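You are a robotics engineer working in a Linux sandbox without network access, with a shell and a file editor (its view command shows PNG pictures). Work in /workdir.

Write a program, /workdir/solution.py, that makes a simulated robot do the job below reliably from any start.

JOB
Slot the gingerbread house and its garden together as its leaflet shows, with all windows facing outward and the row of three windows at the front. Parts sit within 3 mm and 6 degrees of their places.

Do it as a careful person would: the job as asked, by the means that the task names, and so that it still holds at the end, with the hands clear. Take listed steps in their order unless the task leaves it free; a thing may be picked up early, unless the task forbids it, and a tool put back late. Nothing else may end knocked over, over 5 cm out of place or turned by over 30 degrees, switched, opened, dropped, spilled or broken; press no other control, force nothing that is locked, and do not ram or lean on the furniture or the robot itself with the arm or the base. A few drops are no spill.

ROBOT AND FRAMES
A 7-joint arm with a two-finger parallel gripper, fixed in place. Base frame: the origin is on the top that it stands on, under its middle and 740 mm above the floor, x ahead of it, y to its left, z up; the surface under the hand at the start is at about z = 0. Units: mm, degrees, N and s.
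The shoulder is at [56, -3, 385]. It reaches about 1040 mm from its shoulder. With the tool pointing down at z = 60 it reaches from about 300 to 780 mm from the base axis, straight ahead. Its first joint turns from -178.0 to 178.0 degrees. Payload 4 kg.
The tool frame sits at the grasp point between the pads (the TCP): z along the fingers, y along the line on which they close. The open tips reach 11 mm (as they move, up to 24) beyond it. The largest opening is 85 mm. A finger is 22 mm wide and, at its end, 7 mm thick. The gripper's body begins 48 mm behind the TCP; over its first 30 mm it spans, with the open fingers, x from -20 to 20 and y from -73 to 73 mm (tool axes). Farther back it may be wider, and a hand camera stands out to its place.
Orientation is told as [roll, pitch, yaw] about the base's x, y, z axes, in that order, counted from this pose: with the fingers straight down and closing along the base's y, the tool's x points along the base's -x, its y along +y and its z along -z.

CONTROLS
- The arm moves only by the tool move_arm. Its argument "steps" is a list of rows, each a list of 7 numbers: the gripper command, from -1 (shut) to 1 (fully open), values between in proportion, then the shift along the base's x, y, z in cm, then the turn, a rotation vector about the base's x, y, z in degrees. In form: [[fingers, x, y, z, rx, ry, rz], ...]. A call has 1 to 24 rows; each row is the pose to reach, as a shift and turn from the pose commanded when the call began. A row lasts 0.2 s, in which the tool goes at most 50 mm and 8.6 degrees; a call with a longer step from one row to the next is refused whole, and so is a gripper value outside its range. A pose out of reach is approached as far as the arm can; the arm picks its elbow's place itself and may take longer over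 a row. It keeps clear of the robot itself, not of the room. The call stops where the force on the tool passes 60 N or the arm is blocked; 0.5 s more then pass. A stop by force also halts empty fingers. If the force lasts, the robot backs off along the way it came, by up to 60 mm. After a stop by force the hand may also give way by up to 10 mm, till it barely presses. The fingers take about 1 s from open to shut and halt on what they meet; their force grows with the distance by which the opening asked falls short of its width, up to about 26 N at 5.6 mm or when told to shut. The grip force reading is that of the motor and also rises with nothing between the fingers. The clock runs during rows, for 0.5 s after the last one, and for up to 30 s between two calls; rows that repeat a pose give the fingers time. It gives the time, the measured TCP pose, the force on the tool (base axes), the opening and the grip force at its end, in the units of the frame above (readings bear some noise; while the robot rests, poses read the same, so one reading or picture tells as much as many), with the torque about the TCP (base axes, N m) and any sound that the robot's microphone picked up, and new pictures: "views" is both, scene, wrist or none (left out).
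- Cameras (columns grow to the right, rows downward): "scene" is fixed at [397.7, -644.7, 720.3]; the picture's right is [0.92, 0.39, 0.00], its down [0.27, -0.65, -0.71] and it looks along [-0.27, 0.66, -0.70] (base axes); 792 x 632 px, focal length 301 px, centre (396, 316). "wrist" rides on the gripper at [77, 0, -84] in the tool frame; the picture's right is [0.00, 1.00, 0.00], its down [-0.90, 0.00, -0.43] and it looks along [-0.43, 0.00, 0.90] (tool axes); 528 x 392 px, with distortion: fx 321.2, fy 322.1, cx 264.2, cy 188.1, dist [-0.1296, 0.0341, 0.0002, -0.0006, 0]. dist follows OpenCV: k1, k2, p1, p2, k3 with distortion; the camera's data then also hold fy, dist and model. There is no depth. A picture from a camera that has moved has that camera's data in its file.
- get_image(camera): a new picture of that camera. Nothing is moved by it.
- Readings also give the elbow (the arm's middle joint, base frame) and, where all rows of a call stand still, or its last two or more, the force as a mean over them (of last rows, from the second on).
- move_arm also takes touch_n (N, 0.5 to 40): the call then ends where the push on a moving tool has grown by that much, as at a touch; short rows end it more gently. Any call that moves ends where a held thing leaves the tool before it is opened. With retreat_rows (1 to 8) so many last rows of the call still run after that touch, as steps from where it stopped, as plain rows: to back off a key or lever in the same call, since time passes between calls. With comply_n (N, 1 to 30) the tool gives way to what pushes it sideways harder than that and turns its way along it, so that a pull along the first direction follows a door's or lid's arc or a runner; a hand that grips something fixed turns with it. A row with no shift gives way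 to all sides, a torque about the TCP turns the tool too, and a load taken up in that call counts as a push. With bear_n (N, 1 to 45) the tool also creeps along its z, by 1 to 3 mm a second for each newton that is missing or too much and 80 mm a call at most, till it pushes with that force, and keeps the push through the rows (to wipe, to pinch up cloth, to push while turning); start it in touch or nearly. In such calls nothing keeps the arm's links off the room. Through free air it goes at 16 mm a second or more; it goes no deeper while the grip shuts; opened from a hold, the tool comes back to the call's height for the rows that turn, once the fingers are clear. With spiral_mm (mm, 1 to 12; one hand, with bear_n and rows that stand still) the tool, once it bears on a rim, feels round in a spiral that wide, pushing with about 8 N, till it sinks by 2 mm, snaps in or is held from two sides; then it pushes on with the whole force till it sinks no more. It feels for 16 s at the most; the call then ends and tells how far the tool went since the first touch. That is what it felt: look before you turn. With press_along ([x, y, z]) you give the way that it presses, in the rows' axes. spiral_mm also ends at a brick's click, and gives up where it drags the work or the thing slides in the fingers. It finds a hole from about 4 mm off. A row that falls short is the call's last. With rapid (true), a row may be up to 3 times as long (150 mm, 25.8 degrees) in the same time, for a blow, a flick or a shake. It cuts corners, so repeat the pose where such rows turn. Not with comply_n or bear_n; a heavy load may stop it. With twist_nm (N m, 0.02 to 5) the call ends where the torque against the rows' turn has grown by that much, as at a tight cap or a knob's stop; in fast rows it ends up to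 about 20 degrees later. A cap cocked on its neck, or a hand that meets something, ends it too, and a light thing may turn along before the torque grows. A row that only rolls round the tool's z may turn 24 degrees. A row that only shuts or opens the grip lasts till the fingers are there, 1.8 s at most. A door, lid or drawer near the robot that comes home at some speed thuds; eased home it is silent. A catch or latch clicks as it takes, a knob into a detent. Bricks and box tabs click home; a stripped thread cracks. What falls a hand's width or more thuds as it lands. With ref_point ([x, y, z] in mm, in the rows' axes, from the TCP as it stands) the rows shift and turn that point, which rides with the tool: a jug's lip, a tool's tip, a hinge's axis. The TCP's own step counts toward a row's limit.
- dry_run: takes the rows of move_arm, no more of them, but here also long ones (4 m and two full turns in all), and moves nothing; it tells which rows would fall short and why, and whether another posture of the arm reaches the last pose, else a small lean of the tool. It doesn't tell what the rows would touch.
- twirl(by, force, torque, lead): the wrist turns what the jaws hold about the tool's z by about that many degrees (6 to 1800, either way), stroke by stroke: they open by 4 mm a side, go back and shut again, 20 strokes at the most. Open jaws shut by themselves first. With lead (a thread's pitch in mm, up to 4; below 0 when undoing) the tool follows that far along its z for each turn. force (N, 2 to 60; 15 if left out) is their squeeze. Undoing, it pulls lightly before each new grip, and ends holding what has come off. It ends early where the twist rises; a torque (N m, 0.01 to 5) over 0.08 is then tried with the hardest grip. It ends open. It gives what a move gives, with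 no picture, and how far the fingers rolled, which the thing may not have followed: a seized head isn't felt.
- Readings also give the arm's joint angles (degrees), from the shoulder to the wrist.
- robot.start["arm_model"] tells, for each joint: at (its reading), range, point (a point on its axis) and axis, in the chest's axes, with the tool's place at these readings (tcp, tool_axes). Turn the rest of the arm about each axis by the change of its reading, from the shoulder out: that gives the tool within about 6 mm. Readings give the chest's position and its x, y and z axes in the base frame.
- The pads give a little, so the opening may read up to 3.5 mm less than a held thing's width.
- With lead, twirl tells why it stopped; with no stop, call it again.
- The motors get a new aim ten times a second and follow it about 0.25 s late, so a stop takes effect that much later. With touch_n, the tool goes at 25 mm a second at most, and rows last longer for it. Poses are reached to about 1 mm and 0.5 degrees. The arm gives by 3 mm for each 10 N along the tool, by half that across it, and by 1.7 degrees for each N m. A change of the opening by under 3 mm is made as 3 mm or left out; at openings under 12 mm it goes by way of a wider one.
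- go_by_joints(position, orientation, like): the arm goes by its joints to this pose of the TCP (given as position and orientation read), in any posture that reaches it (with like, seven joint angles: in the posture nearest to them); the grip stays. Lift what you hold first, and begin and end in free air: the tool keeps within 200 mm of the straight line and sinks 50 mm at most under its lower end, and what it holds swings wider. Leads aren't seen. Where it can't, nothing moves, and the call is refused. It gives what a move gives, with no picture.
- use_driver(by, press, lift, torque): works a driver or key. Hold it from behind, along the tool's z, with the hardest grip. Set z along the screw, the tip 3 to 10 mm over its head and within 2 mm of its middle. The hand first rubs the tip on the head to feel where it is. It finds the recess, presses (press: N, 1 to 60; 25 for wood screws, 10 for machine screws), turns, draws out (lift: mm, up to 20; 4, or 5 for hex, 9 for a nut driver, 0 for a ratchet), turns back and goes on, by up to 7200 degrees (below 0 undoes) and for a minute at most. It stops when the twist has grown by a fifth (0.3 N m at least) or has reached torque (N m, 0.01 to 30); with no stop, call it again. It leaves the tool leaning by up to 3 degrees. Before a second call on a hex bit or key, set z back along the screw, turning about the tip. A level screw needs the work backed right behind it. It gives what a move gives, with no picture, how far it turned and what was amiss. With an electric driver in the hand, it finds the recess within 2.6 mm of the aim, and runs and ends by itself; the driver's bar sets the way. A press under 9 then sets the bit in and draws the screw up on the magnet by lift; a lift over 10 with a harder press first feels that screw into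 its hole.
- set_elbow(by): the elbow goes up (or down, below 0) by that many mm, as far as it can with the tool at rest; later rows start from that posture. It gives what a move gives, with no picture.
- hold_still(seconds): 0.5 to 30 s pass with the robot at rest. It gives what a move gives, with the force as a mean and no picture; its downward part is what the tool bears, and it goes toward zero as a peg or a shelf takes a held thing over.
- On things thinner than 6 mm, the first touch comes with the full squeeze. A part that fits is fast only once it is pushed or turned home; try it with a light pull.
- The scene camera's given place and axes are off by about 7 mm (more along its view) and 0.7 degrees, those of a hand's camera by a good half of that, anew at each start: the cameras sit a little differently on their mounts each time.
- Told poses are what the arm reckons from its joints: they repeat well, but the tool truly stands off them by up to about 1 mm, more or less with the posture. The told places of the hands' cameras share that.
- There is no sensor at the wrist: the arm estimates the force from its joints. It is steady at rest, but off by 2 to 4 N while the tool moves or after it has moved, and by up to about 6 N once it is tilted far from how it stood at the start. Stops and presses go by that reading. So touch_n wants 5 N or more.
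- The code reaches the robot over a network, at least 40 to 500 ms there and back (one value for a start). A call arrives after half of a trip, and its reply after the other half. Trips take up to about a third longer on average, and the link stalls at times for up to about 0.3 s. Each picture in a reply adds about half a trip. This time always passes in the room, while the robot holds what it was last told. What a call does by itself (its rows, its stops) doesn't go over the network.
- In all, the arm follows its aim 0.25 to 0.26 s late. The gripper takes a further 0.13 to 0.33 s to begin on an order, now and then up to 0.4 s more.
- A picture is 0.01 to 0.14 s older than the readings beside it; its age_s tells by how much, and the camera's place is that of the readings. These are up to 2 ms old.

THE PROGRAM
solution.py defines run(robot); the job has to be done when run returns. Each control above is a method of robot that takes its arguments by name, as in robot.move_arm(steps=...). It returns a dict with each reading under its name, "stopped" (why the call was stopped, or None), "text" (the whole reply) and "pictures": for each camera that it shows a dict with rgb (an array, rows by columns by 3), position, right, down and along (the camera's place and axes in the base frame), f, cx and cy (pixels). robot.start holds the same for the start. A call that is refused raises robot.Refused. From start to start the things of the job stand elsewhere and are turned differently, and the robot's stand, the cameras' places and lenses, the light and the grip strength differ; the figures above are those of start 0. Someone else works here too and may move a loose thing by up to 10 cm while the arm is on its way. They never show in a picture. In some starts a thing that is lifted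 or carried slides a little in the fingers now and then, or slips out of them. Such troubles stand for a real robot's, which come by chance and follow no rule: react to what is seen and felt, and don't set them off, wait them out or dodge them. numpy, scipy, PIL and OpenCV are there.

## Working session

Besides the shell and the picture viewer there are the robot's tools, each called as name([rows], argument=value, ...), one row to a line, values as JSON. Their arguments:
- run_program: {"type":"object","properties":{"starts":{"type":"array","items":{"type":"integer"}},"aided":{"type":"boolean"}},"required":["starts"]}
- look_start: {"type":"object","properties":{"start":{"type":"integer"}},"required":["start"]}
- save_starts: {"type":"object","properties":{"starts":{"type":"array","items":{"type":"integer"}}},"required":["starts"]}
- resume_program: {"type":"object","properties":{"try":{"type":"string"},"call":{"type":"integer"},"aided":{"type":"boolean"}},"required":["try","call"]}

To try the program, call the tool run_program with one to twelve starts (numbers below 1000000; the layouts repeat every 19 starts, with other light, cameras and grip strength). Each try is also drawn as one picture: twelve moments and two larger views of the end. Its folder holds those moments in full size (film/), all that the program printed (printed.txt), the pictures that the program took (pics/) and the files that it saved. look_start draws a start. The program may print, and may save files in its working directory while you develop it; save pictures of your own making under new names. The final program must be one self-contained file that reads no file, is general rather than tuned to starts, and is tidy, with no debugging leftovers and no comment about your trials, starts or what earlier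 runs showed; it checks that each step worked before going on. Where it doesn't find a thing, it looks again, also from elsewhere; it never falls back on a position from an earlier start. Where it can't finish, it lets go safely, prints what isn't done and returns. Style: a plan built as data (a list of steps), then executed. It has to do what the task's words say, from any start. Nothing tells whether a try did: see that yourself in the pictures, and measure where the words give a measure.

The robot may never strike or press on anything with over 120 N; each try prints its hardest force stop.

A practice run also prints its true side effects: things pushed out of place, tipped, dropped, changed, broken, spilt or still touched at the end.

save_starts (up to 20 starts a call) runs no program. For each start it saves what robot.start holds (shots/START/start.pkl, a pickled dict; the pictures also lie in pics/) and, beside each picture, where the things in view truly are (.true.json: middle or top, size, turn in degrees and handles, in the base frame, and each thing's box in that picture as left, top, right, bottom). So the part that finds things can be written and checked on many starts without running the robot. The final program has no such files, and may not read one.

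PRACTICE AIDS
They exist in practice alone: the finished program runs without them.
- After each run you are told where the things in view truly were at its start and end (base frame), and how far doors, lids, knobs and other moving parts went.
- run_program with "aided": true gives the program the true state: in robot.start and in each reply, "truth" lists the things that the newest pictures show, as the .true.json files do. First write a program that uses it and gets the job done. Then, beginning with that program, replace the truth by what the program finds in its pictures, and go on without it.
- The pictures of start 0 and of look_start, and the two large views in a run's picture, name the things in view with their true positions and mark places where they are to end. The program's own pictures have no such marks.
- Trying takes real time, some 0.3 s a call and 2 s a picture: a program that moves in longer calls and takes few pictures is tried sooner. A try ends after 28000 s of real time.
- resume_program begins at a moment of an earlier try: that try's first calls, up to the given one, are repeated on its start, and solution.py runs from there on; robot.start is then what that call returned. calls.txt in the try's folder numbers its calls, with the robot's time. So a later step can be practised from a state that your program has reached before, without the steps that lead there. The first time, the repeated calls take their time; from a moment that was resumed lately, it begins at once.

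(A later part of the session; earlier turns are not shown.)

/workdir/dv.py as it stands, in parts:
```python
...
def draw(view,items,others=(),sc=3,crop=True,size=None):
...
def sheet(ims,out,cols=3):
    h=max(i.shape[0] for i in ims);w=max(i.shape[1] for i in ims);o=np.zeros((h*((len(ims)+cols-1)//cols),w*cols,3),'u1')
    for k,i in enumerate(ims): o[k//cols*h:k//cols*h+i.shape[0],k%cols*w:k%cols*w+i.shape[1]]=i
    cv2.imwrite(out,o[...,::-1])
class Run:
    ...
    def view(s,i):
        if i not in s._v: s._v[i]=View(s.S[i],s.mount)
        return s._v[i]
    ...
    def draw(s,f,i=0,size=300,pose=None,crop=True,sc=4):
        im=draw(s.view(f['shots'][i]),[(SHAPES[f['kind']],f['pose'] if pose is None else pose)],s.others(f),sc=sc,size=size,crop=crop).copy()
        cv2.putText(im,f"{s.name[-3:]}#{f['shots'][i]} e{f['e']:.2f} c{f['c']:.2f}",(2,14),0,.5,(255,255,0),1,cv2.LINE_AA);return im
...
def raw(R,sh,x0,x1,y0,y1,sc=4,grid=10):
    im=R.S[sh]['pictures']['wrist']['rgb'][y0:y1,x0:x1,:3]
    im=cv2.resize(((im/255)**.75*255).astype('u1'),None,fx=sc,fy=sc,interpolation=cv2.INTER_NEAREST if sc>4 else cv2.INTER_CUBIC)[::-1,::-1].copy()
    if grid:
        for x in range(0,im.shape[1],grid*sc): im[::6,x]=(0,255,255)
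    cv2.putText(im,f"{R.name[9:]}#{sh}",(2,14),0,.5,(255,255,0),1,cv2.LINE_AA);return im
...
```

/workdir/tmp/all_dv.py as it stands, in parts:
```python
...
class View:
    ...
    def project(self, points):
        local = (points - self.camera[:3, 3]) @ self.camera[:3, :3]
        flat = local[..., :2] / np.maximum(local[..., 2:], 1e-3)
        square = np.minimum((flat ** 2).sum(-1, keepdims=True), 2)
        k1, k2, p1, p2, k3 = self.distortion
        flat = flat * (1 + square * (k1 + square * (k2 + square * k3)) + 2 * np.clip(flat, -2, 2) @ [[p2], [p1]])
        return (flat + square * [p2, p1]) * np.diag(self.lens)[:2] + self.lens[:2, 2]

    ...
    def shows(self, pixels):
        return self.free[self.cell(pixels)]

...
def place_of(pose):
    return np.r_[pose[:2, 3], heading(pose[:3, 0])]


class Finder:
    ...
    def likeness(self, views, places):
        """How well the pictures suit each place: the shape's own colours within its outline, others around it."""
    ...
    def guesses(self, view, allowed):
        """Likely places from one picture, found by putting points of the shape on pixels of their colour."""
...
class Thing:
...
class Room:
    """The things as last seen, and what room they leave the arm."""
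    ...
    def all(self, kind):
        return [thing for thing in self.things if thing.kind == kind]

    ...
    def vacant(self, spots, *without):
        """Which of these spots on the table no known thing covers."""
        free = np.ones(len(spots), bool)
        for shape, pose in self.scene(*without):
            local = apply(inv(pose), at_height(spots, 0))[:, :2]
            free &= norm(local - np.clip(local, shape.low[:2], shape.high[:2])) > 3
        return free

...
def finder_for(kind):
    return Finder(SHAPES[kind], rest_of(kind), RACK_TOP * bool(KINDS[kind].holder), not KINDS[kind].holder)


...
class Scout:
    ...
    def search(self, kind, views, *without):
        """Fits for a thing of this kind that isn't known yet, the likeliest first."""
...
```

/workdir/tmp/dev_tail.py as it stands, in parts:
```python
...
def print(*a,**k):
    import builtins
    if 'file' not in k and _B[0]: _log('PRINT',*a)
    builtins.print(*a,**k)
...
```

```bash
cd /workdir; python - <<'EOF'
exec(open('/workdir/dv.py').read())
ims=[]
for n in ('023_start24','023_start34'):
    R=Run(n);F=[f for f in R.fits if f['kind']=='stack' and len(f['shots'])==1]
    print(n,[(f['shots'][0],round(f['e'],2),round(f['c'],2),f['n']) for f in F])
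    for f in F[:2]+F[-1:]: ims.append(R.draw(f,size=240,sc=6))
R=Run('023_start35');c=np.array([771,284,28.]);k=0
for i in range(len(R.S)):
    v=R.view(i);p=v.project(c)
    if v.shows(p) and (abs(p/v.size-.5)<.46).all() and i<20:
        p=p.round().astype(int);ims.append(raw(R,i,max(0,p[0]-30),p[0]+30,max(0,p[1]-30),p[1]+30,sc=4,grid=0));k+=1
print(k);sheet(ims[:12],'/workdir/tmp/v.png',6)
EOF
cat > tmp/sq.py <<'EOF'
import sys,glob,re,collections,numpy as np
D=collections.defaultdict(list);H=collections.defaultdict(list)
for r in sorted(glob.glob(f'/workdir/runs/{sys.argv[1]}*')):
    for l in open(r+'/dev.txt'):
        w=l.split()
        if ' squeeze ' in l and '!' not in l: sq=(float(w[2]),float(w[3]),float(w[4]));new=True
        m=re.search(r'held ([a-z_]+)[\d.]+/.* F ([\d.]+) ',l)
        if m:
            if new: D[m[1]].append(sq);H[m[1]].append([]);new=False
            H[m[1]][-1].append(float(m[2]))
for k in D: print(k,' '.join(f'{d:.1f}:{f:.0f}>{np.median(h):.1f}' for (d,f,w),h in zip(D[k],H[k])))
EOF
python tmp/sq.py 023
```

```text
023_start24 [(20, 0.6, 0.89, 104), (21, 0.62, 0.85, 104), (22, 0.6, 0.86, 104), (23, 0.48, 0.8, 98), (24, 0.46, 0.8, 102), (43, 0.61, 0.88, 103), (44, 0.62, 0.85, 104), (45, 0.44, 0.8, 101)]
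023_start34 [(21, 0.65, 0.86, 99), (22, 0.62, 0.84, 100), (23, 0.85, 0.85, 87), (24, 0.63, 0.84, 100), (25, 0.62, 0.83, 101), (26, 0.5, 0.82, 103), (27, 0.47, 0.83, 101), (46, 0.63, 0.83, 100), (47, 0.64, 0.86, 99), (48, 0.48, 0.84, 103), (49, 0.59, 0.8, 94)]
3
bay 0.9:2>1.6 0.9:2>1.8 0.9:2>2.0 0.9:2>1.9 0.9:2>1.4 0.9:2>1.6 0.9:2>1.8
door 0.8:4>4.4 0.8:5>4.3 0.8:5>4.5 0.8:4>4.6 0.8:3>3.1 0.8:4>3.9 0.8:5>4.5
gable 0.8:4>3.9 0.8:4>4.0 0.8:4>4.6 0.8:5>5.0 0.8:5>5.2 0.8:4>4.4 0.8:5>4.5 0.8:4>4.4 0.8:2>2.9 0.8:2>2.9 0.8:4>3.8 0.8:4>3.7 0.8:4>4.0 0.8:5>4.6
back_ 0.8:4>3.8 0.8:5>4.7 0.8:4>4.5 0.8:4>4.5 0.8:2>2.5 0.8:3>3.0 0.8:4>4.5
front 0.8:4>3.7 0.8:5>5.0 0.8:5>4.3 0.8:4>4.5 0.7:3>2.9 0.8:4>3.6 0.8:4>4.3
roof 0.9:2>1.7 0.9:2>1.7 0.9:1>1.6 1.0:2>2.0 0.9:2>1.6 0.9:1>1.6 0.9:2>1.6 0.9:1>1.6 0.9:1>1.8 0.9:2>1.4 0.9:2>1.5 1.0:2>1.5 0.9:2>1.3 1.0:2>1.7 0.9:1>0.8 0.9:1>1.5
stack 0.9:2>1.4 0.9:2>1.4 0.9:2>1.6 0.9:1>1.3 1.0:1>1.9 0.9:2>1.9 1.0:2>2.0 0.9:3>3.2 0.9:2>1.3 0.9:1>1.4 0.9:2>0.9 0.9:2>1.4 1.0:2>1.9 0.9:1>1.2
pot 0.8:2>2.1 0.8:2>1.8 0.8:2>2.6 0.8:2>2.3 0.8:2>2.0 0.8:2>2.4 0.8:2>2.3 0.8:2>2.2 0.8:2>2.0 0.8:2>1.7 0.8:2>1.6 0.8:1>1.4 0.8:2>2.0 0.8:2>2.2
trunk 0.8:5>4.8 0.8:5>4.8 0.8:5>5.6 0.8:5>5.0 0.8:3>3.3 0.8:4>4.1 0.8:4>4.8
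crown 0.8:5>4.2 0.8:4>4.6 0.8:4>4.1 0.8:5>4.8 0.7:16>15.8 0.8:4>3.8 0.8:4>4.5
raili 0.8:4>4.2 0.8:5>4.7 0.8:5>4.8 0.8:5>4.5 0.8:4>4.4 0.8:4>4.2 0.9:4>4.2 0.8:4>4.6 0.8:3>3.0 0.8:3>2.9 0.8:4>3.9 0.8:3>3.6 0.8:5>4.7 0.8:4>4.7
pilla 1.3:4>0.1 1.3:4>4.1 1.3:4>4.7 1.3:4>4.3 1.3:5>4.4 1.3:5>4.7 1.3:4>3.7 1.3:4>4.0 1.3:5>4.2
lamp 3.5:3>3.8 3.5:4>4.4 3.5:4>4.4 3.5:4>4.5 3.5:3>3.3 3.5:4>3.7 3.5:4>4.1
```

View /workdir/tmp/v.png

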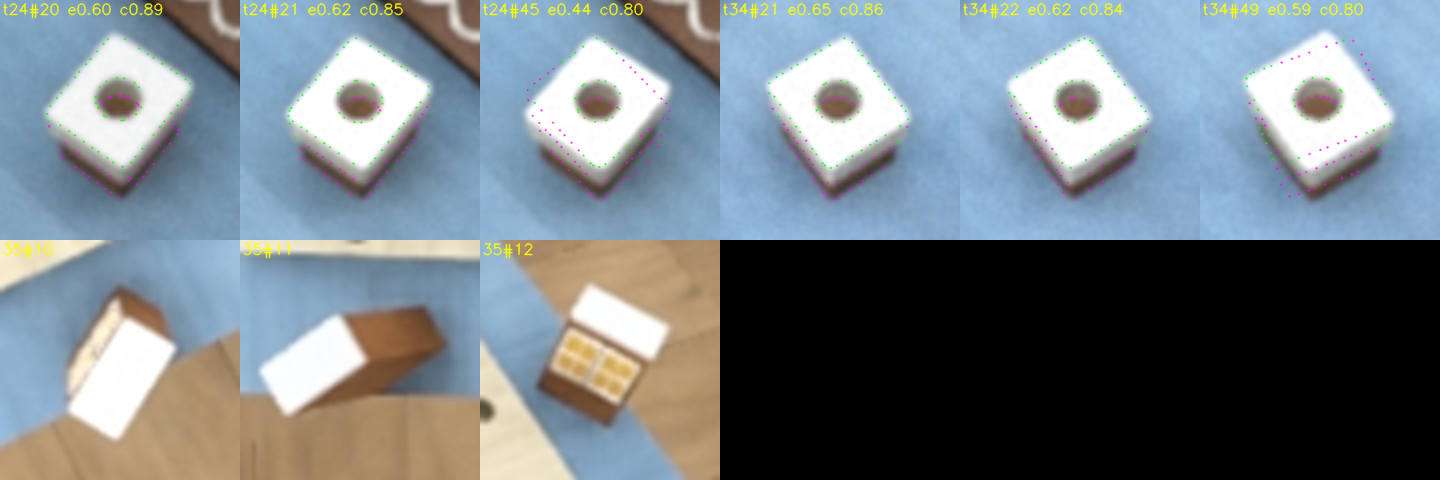

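```bash
cd /workdir; grep "search" runs/023_start35/dev.txt | cut -c1-130 | head -8; cat tmp/data.py | head -40; python - <<'EOF'
exec(open('/workdir/dv.py').read())
R=Run('023_start35');V=[R.view(i) for i in range(20)]
room=Room(None);room.things=[Thing(k,p) for k,p in R.things]
c=np.array([[771,284.]])
print([(t.kind,place_of(t.pose).round()) for t in room.things if not room.vacant(c,*[o for o in room.things if o is not t])[0]])
F=finder_for('bay');print(F.likeness(V,np.array([[771,284,-13.],[866,123,50]])),[F.likeness([V[i]],np.array([[771,284,-13.]])) for i in (10,11,12)])
for i in (10,11,12): print(F.guesses(V[i],lambda s:room.vacant(s))[:5].round())
EOF
```

```text
[6|0|15] search base 0.85[467,-80,44] 0.85[467,-80,44] 0.31[468,-80,-46] 1.0s
[9|1|19] search base 0.82[468,-79,44] 0.82[468,-79,44] 0.46[468,-79,-136] 0.7s
[69|19|129] search leaflet 0.79[396,236,50] 0.56[387,226,49] 0.58[-211,-417,42] 0.7s
[69|19|129] search leaflet 0.76[-195,-403,45] 0.57[-208,-415,42] 0.10[-345,-352,-86] 0.7s
[69|19|129] search rack 0.41[223,-318,47] 0.37[224,-318,47] 0.34[224,-318,-133] 13.2s
[69|19|129] search strip 0.79[729,243,133] 0.78[729,243,-47] 0.18[712,261,-47] 1.2s
[69|19|129] search gable 0.73[180,-172,47] 0.72[180,-172,-133] 0.61[74,-286,-133] 0.7s
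[69|19|129] search gable 0.62[74,-286,-133] 0.60[74,-286,47] 0.16[203,-281,52] 0.6s
exec(open('/workdir/dv.py').read())
RUNS=['014_start%d'%s for s in (0,3,4,7,10,13)]+['015_start%d'%s for s in (16,18,9)]
KIND={'gingerbread base':'base','gingerbread gable':'gable','gingerbread front wall':'front_wall','gingerbread back wall':'back_wall','gingerbread roof':'roof','chimney stack':'stack','wafer chimney pot':'pot','biscuit railing':'railing','iced biscuit door':'door','gingerbread bay window':'bay','tree trunk biscuit':'trunk','tree crown biscuit':'crown','liquorice lamp post':'lamp'}
def truth(S):
    d={}
    for s in S:
        T=s['truth'];T=T['things'] if isinstance(T,dict) else T
        for t in T: d[t['name'],tuple(t['centre'])]=t
    out=[]
    for t in d.values():
        k=KIND.get(t['name'],'pillar_box' if 'pillar' in t['name'] or 'post box' in t['name'] else t['name'])
        p=P(*t['centre'][:2],t['foot_top_z'][0],t['yaw'])
        out.append((k,p@shift(0,2,0) if k=='roof' else p))
    return out
def calib(S,mount,B):
    for spans in ((20,10,4),(4,2)):
        V=[View(s,mount) for s in S];obs=[]
        for v in V:
            f=fit([v],SHAPES['base'],B,[9,9,9,2,2,2],spans=spans)
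            if f.quality>.5 and f.count>250: obs.append((v.tool,inv(v.camera)@f.pose,f.spread+np.diag([.3,.3,.3,.1,.1,.06])**2))
        def res(p): return np.array([np.linalg.solve(np.linalg.cholesky(c),six_of(inv(B@motion(p[6:]))@T@mount@motion(p[:6])@o)) for T,o,c in obs])
        r=least_squares(lambda p:np.r_[res(p).ravel(),p[:6]/[6,6,6,1,1,1],(B@motion(p[6:]))[2,3]/1],np.zeros(12));mount=mount@motion(r.x[:6]);B=B@motion(r.x[6:])
    return mount,B,len(obs),res(0*r.x).std(0)
[]
[0.44 0.43] [array([0.57]), array([0.51]), array([0.3])]
[[ 866.  142. -125.]
 [ 608. -149.   42.]
 [ 868.  142.  -83.]
 [ 858.  140.  100.]
 [ 866.  146.   23.]]
[[ 504.  426.  153.]
 [ 400.  504.  174.]
 [ 340.  485.   42.]
 [ 673.  300.   34.]
 [ 502.  426. -163.]]
[[ 866.  130. -151.]
 [ 768.  170. -133.]
 [ 371. -204.  -29.]
 [ 864.  119.   96.]
 [ 867.  133. -108.]]
```

```bash
cd /workdir; ls; wc -l src/*
```

```text
build.sh
devlib.py
dv.py
pics
runs
shots
solution.py
src
start0
tmp
vis0.py
  103 src/a_frames.py
  283 src/b_shapes.py
   96 src/c_search.py
  210 src/c_vision.py
  121 src/d_parts.py
  115 src/e_arm.py
  138 src/f_room.py
  226 src/g_scout.py
  320 src/h_builder.py
 1612 total
```

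```bash
cd /workdir; cat src/a_frames.py src/b_shapes.py
```

```text
"""Slot the gingerbread house and its garden together as the leaflet shows.

Every part has a 3-D model. The models are fitted to the hand camera's pictures to find the parts,
to see how a part sits in the fingers, and to line it up with its slot. PLAN lists the steps.
Lengths are in mm and angles in degrees; a pose is a 4 x 4 matrix.
"""
from contextlib import suppress
from dataclasses import dataclass, field
from functools import cache, cached_property
from itertools import permutations, product

import cv2
import numpy as np
from scipy.ndimage import gaussian_filter1d
from scipy.optimize import least_squares
from scipy.spatial.transform import Rotation

# ---------------------------------------------------------------- poses

X, Y, Z = np.eye(3)


def shift(*offset):
    pose = np.eye(4)
    pose[:3, 3] = np.ravel(offset)
    return pose


def turn(vector):
    pose = np.eye(4)
    pose[:3, :3] = Rotation.from_rotvec(np.array(vector, float), degrees=True).as_matrix()
    return pose


def frame(origin, x, z):
    pose = shift(origin)
    pose[:3, :3] = np.column_stack([x, np.cross(z, x), z])
    return pose


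def motion(six):
    return shift(six[:3]) @ turn(six[3:])


def six_of(pose):
    return np.r_[pose[:3, 3], Rotation.from_matrix(pose[:3, :3]).as_rotvec(degrees=True)]


def inv(pose):
    return np.linalg.inv(pose)


def apply(pose, points):
    return np.asarray(points, float) @ pose[:3, :3].T + pose[:3, 3]


def unit(vectors):
    return vectors / np.maximum(np.linalg.norm(vectors, axis=-1, keepdims=True), 1e-9)


def norm(vectors):
    return np.linalg.norm(vectors, axis=-1)


def heading(vector):
    return np.degrees(np.arctan2(vector[1], vector[0]))


def angle(a, b):
    return np.degrees(np.arccos(np.clip(unit(a) @ unit(b), -1, 1)))


def blend(a, b, share):
    """The pose that lies this share of the way from a to b."""
    return a @ motion(six_of(inv(a) @ b) * share)


def covariance(spread):
    """The spread of a pose is given as six deviations (shift, then turn) or as a covariance."""
    return np.diag(np.square(spread)) if np.ndim(spread) == 1 else spread


def about(pivot, spread):
    """The covariance, in a thing's own axes, of a spread that is told in the axes of a pivot."""
    slopes = np.array([six_of(pivot @ motion(d / 100) @ inv(pivot)) * 100 for d in np.eye(6)])
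    return slopes.T @ covariance(spread) @ slopes


TOOL_DOWN = turn(180 * Y)


def tool_pose(reply):
    pose = shift(reply['position'])
    pose[:3, :3] = Rotation.from_euler('xyz', reply['orientation'], degrees=True).as_matrix()
    return pose @ TOOL_DOWN


def told_mount(reply):
    """The hand camera's pose on the tool, as the robot tells it."""
    picture = reply['pictures']['wrist']
    return motion(six_of(inv(tool_pose(reply)) @ frame(picture['position'], picture['right'], picture['along'])))


# ---------------------------------------------------------------- shapes

# Colours as ranges of hue (degrees), saturation and value.
COLOURS = dict(
    ginger=((18, 30), (.54, .95), (.12, 1)),
    chocolate=((12, 27), (.25, .66), (.06, .62)),
    icing=((-180, 180), (0, .17), (.45, 1)),
    piping=((-180, 180), (0, .45), (.3, 1)),
    pane=((33, 60), (.25, .9), (.45, 1)),
    amber=((25, 52), (.12, 1), (.3, 1)),
    red=((-10, 11), (.5, 1), (.15, 1)),
    fir=((94, 125), (.4, 1), (.1, 1)),
    lime=((66, 86), (.4, 1), (.2, 1)),
    wafer=((30, 44), (.38, .75), (.15, 1)),
    cream=((30, 62), (.1, .72), (.12, 1)),
    black=((-180, 180), (0, .4), (0, .33)),
    hollow=((-180, 180), (0, 1), (0, .45)),
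    dull=((-180, 180), (0, .3), (.1, .7)),
    wood=((34, 54), (.17, .38), (.25, 1)),
    table=((195, 225), (.25, 1), (.1, 1)),
)
COLOUR_INDEX = {name: i for i, name in enumerate(COLOURS)}
PIPING, UNKNOWN = COLOUR_INDEX['piping'], len(COLOURS)     # piping is too thin for its edges to be found
UPRIGHT = turn(90 * X)


def oblong(x0, x1, y0, y1, radius=0):
    """An anticlockwise outline, with rounded corners if asked."""
    corners = [(x1, y1), (x0, y1), (x0, y0), (x1, y0)]
    if not radius:
        return np.array(corners, float)
    inward = [(-1, -1), (1, -1), (1, 1), (-1, 1)]
    arcs = np.radians(np.linspace(0, 90, 5) + 90 * np.arange(4)[:, None])
    rims = np.stack([np.cos(arcs), np.sin(arcs)], -1)
    return (np.array(corners)[:, None] + radius * (np.array(inward)[:, None] + rims)).reshape(-1, 2)


def centred(width, depth, radius=0, x=0, y=0):
    return oblong(x - width / 2, x + width / 2, y - depth / 2, y + depth / 2, radius)


def circle(diameter, x=0, y=0):
    around = np.linspace(0, 2 * np.pi, 32, endpoint=False)
    return np.c_[np.cos(around), np.sin(around)] * diameter / 2 + [x, y]


def mirrored(half):
    """A whole outline from its right half, given from the bottom up."""
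    return np.array(half + [(-x, y) for x, y in half[::-1] if x], float)


def at_height(outline, z):
    return np.c_[outline, np.full(len(outline), z)]


def band(low, high, colour):
    return [([np.array([low[i - 1], low[i], high[i], high[i - 1]])], colour) for i in range(len(low))]


def slab(outline, z0, z1, colour, holes=(), lining=None):
    """The faces of an outline drawn out along z. A face is its loops and its colour."""
    loops = [outline] + [hole[::-1] for hole in holes]
    faces = [([at_height(loop, z1) for loop in loops], colour), ([at_height(loop, z0)[::-1] for loop in loops], colour)]
    for loop in loops:
        faces += band(at_height(loop, z0), at_height(loop, z1), colour if loop is outline else lining or colour)
    return faces


def loft(*levels):
    """The faces over a row of (outline, z, colour up to the next level)."""
    rings = [at_height(outline, z) for outline, z, _ in levels]
    faces = [([rings[0][::-1]], levels[0][2]), ([rings[-1]], levels[-1][2])]
    for low, high, level in zip(rings, rings[1:], levels):
        faces += band(low, high, level[2])
    return faces


def lathe(*levels):
    return loft(*[(circle(diameter), z, colour) for diameter, z, colour in levels])


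def patch(outline, z, colour):
    return [([at_height(outline, z)], colour)]


def pitted(outline, z0, z1, colour, holes, floor):
    """A slab with holes that are dark inside."""
    return slab(outline, z0, z1, colour, holes, 'hollow') + [face for hole in holes for face in patch(hole, floor, 'hollow')]


def moved(pose, faces):
    return [([apply(pose, loop) for loop in loops], colour) for loops, colour in faces]


def plate(half, colour, trim=()):
    """An upright plate, 8 thick, with its trim towards -y."""
    return moved(UPRIGHT, slab(mirrored(half), -4, 4, colour) + list(trim))


def window(x0, x1, z0, z1, face=4):
    return slab(oblong(x0, x1, z0, z1), face, face + .75, 'piping') + patch(oblong(x0, x1, z0, z1), face + .8, 'pane')


def bead(x0, x1, z0, z1):
    """A line of icing on both faces of a plate."""
    return slab(oblong(x0, x1, z0, z1), -4.6, 4.6, 'piping')


class Shape:
    """Flat coloured faces, with points strewn along their edges and over their surface."""

    def __init__(self, faces):
        self.colour = np.array([COLOUR_INDEX[colour] for _, colour in faces])
        outer = [loops[0] for loops, _ in faces]
        twice_area = np.array([np.cross(loop, np.roll(loop, -1, 0)).sum(0) for loop in outer])
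        self.normal, self.area = unit(twice_area), norm(twice_area) / 2
        self.origin = np.array([loop.mean(0) for loop in outer])
        first = unit(np.array([loop[1] - loop[0] for loop in outer]))
        self.axes = np.stack([first, np.cross(self.normal, first)], 1)
        self.sides = np.zeros((len(faces), max(sum(map(len, loops)) for loops, _ in faces), 2, 2), 'f4')
        edges = {}
        for f, (loops, _) in enumerate(faces):
            ends = np.concatenate([np.stack([loop, np.roll(loop, -1, 0)], 1) for loop in loops])
            self.sides[f, :len(ends)] = (ends - self.origin[f]) @ self.axes[f].T
            for a, b in np.round(ends, 3):
                edges.setdefault((tuple(b), tuple(a)), [None, None])[1] = f
                edges.setdefault((tuple(a), tuple(b)), [None, None])[0] = f
        self.extent = np.abs(self.sides).max((1, 2))
        corners = np.concatenate(outer)
        self.low, self.high = corners.min(0), corners.max(0)
        self.middle, self.radius = (self.low + self.high) / 2, norm(self.high - self.low) / 2
        self.round = np.ptp(norm(corners[np.argsort(-norm(corners[:, :2]))[:32], :2])) < .01 and len(faces) > 90
        self._strew_edges([(a, b, f, f if g is None else g) for (a, b), (f, g) in edges.items()
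                           if f is not None and (g is None or a < b) and self.colour[f] != PIPING])
        self._strew_surface()

    def _strew_edges(self, edges):
        a, b = np.array([e[0] for e in edges]), np.array([e[1] for e in edges])
        counts = np.ceil(norm(b - a) / max(1, self.radius / 100)).astype(int)
        self.edge = np.repeat(np.arange(len(edges)), counts)
        share = np.concatenate([(np.arange(n) + .5) / n for n in counts])
        self.step = ((b - a) / counts[:, None])[self.edge]
        self.point = a[self.edge] + share[:, None] * (b - a)[self.edge]
        self.beside = np.array([e[2:] for e in edges])[self.edge]
        self.rank = np.arange(len(share)) * .618034 % 1

    def _strew_surface(self):
        random = np.random.default_rng(0)
        chance = self.extent.prod(1)
        face = random.choice(len(chance), 3000, p=chance / chance.sum())
        flat = random.uniform(-1, 1, (len(face), 2)) * self.extent[face]
        inside = self._encloses(face, flat)
        face, flat = face[inside], flat[inside]
        points = self.origin[face] + np.einsum('nk,nkj->nj', flat, self.axes[face])
        bare = self.trace(points + 500 * self.normal[face], -self.normal[face])[1] == face
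        self.spot, self.spot_face = points[bare], face[bare]
        self.cloud = np.r_[self.point[self.rank < .3], self.spot[:int(self.area.sum() / 60)]]

    def _encloses(self, face, flat):
        (x0, y0), (x1, y1) = (self.sides[face] - flat[:, None, None].astype('f4')).transpose(2, 3, 0, 1)
        return (((y0 > 0) != (y1 > 0)) & ((x0 * y1 > x1 * y0) == (y1 > y0))).sum(1) % 2 == 1

    def trace(self, eye, rays):
        """How far each ray goes (in its own lengths) and which face it meets, or inf and -1."""
        eye = np.atleast_2d(eye)
        slope = rays @ self.normal.T
        reach = ((self.origin * self.normal).sum(1) - eye @ self.normal.T) / np.minimum(slope, -1e-9)
        u, v = [eye @ axis.T - (self.origin * axis).sum(1) + reach * (rays @ axis.T) for axis in self.axes.swapaxes(0, 1)]
        ray, face = np.nonzero((slope < 0) & (reach > 0) & (abs(u) <= self.extent[:, 0]) & (abs(v) <= self.extent[:, 1]))
        inside = self._encloses(face, np.c_[u[ray, face], v[ray, face]])
        order = np.argsort(-reach[ray, face][inside])
        ray, face = ray[inside][order], face[inside][order]
        distance, met = np.full(len(rays), np.inf), np.full(len(rays), -1)
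        distance[ray], met[ray] = reach[ray, face], face
        return distance, met


BASE_TOP = 24
SLOPE = 38
RACK_FLOOR, RACK_TOP = 5, 16
GROOVES = (130, 35, -55, -130)
STRIP_HOLES = (-50, 0, 50)


def base_shape():
    holes = [centred(9, 51, x=-54, y=39), centred(9, 51, x=54, y=39), centred(39, 21, x=-21, y=-25.5),
             centred(23, 9, x=26, y=-19.5), centred(21, 9, x=-82, y=-59), centred(31, 9, x=-20, y=-97),
             centred(31, 9, x=48, y=-97), circle(10, 100, -51), circle(23, 94, -93)]
    faces = pitted(centred(231.8, 229.8, 12), 12, BASE_TOP, 'ginger', holes, 12) + slab(centred(254, 254), 0, 11.5, 'dull')
    for k in range(4):
        faces += slab(centred(24.2, 11.2, x=26, y=-35.5 - 14 * k), BASE_TOP, BASE_TOP + .5, 'icing')
    return Shape(faces)


def rack_shape():
    faces = slab(centred(319, 309), 0, RACK_FLOOR, 'wood')
    for y, side in product(GROOVES, (-9.7, 9.7)):
        faces += slab(centred(319, 9.5, y=y + side), RACK_FLOOR, RACK_TOP, 'wood')
    return Shape(faces)


def gable_shape():
    half = [(23, 0), (25, 2), (25, 11.5), (66, 11.5), (66, 55.3), (62, 61.3), (56, 61.3), (53, 57.3), (53, 36), (44, 36),
            (44, 129.5), (36.4, 135.4), (42, 142.6), (42.1, 146.1), (34.3, 152.1), (31, 151.1), (25.4, 143.8), (6, 158.8),
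            (6, 177.5), (4.5, 179)]
    return Shape(plate(half, 'ginger', [face for z in range(25, 122, 16) for face in bead(-36, 36, z - .8, z + .8)]))


def wall_shape(trim):
    return Shape(plate([(47.3, 0), (49.3, 2), (49.3, 24.6), (58.9, 24.6), (58.9, 2), (60.9, 0), (73.9, 0), (73.9, 108.7)],
                       'ginger', trim))


def roof_shape():
    outline = oblong(-80, 80, -42, 29, 4)
    outline = np.r_[outline[:5], [(39, 29), (39, 38.3), (-39, 38.3), (-39, 29)], outline[5:]]
    faces = slab(outline, 0, 8, 'chocolate', [centred(10, 16, x=x) for x in (-54, 54)])
    faces += slab(oblong(-36, 36, 35.5, 39.4), 8, 9.6, 'icing')
    faces += moved(frame((0, 0, 0), Y, X), slab(np.array([(-21.4, 8), (17.5, 8), (-8.4, 26.8)]), -16, 16, 'ginger'))
    return Shape(faces + moved(shift(0, -21.4, 8) @ turn(55.3 * X), window(-11.6, 11.6, 3.3, 19.6, 0)))


def stack_shape():
    return Shape(slab(centred(24, 28, 2), 0, 18, 'ginger') + pitted(centred(27.2, 31.2, 2.3), 18, 29, 'icing', [circle(12.8)], 18.1))


def bay_shape():
    body = centred(38, 20, 1.5)
    faces = loft((centred(35, 17, .5), 0, 'ginger'), (body, 1.5, 'ginger'), (body, 53.5, 'icing'), (body, 55.8, 'icing'))
    return Shape(faces + moved(UPRIGHT, window(-16.5, 16.5, 21.1, 47, 10)))


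def door_shape():
    return Shape(plate([(10, 0), (11, 1), (11, 11.5), (14, 11.5), (14, 57.4), (10, 64.7), (3.8, 67.7)], 'red',
                       [face for z0, z1 in ((17.6, 34.4), (40.5, 57.3)) for face in
                        slab(oblong(-8.4, 8.4, z0, z1), 4, 4.6, 'piping', [oblong(-7.5, 7.5, z0 + .9, z1 - .9)])]))


def railing_shape():
    half = [(14, 0), (15, 1), (15, 11.5), (24.9, 11.5), (24.9, 33.5), (20, 39.2), (15, 34.3), (10, 39.2), (5, 34.3), (0, 39.2)]
    return Shape(plate(half, 'chocolate', [face for x in range(-20, 21, 10) for face in bead(x - .8, x + .8, 13.4, 35.8)]))


def strip_shape():
    return Shape(pitted(centred(140, 40), 0, 17, 'wood', [circle(12, x) for x in STRIP_HOLES], RACK_FLOOR))


def leaflet_shape():
    return Shape(moved(shift(6 * Z) @ turn(60 * X), slab(oblong(-210, 210, 0, 297), -2, 0, 'icing')))


SHAPES = dict(
    base=base_shape(), rack=rack_shape(), strip=strip_shape(), leaflet=leaflet_shape(), gable=gable_shape(),
    roof=roof_shape(), stack=stack_shape(), bay=bay_shape(), door=door_shape(), railing=railing_shape(),
    front_wall=wall_shape([face for x in (-32, 0, 32) for face in window(x - 11.8, x + 11.8, 69, 98.2)]
                          + slab(oblong(-46, 46, 62.8, 64.4), 4, 5.2, 'piping')),
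    back_wall=wall_shape(window(-14.8, 14.8, 68.3, 96.7) + window(-31.8, 31.8, 4.6, 55.2)),
    trunk=Shape(plate([(9, 0), (10.3, 1.3), (10.3, 24.5), (24.8, 34), (26.9, 52.1), (18.8, 69.8), (6.6, 75.7), (4.7, 72.8),
                       (4.7, 42.8)], 'fir')),
    crown=Shape(plate([(4.7, 20.4), (4.7, 2), (6.7, 0), (17.8, 0), (25.6, 10.6), (26.8, 28.3), (18.8, 48.2), (6, 58)], 'lime')),
    pot=Shape(lathe((9, 0, 'wafer'), (12, 1.5, 'wafer'), (12, 28.7, 'cream'), (9, 30.2, 'cream'))
              + patch(circle(6.6), 30.3, 'chocolate')),
    pillar_box=Shape(lathe((19.4, 0, 'red'), (21.5, 1, 'red'), (21.5, 33.5, 'hollow'), (21.5, 37, 'red'), (21.5, 45.3, 'red'),
                           (24.9, 45.6, 'red'), (20, 48.6, 'red'), (13, 50.8, 'red'), (2, 52, 'red'))),
    lamp=Shape(lathe((7, 0, 'black'), (8.8, 1, 'black'), (8.8, 78.7, 'amber'), (16.9, 78.9, 'amber'), (21.9, 93.2, 'black'),
                     (1, 100, 'black'))),
)


def fingertip(width):
    """How far the tips reach beyond the TCP at this opening."""
    return np.sqrt(57 ** 2 - (width / 2 - 5.2) ** 2) - 32.7


def hand_boxes(width):
    """The hand as boxes in the tool frame: x0, x1, y0, y1, z0, z1. The fingers come first, from their tips up."""
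    tip, y = fingertip(width), width / 2
    finger = [(-11, 11, y, y + 7.5, tip - 37.5, tip), (-8, 8, y + 7, y + 15, tip - 37.5, tip - 5),
              (-16, 16, y, y + 33, tip - 53, tip - 36), (-20, 20, min(y, 18), y + 45 - .3 * y, tip - 72, tip - 52),
              (-20, 20, 0, 64 + .28 * y, -100, -48)]
    boxes = [box for x0, x1, y0, y1, z0, z1 in finger for box in ((x0, x1, y0, y1, z0, z1), (x0, x1, -y1, -y0, z0, z1))]
    return np.array(boxes + [(-60, -28, -22, 22, -127, -78), (38, 104, -19, 19, -124, -76), (30, 93, -52, 52, -183, -123),
                             (-50, 50, -50, 50, -360, -96)], float)
```

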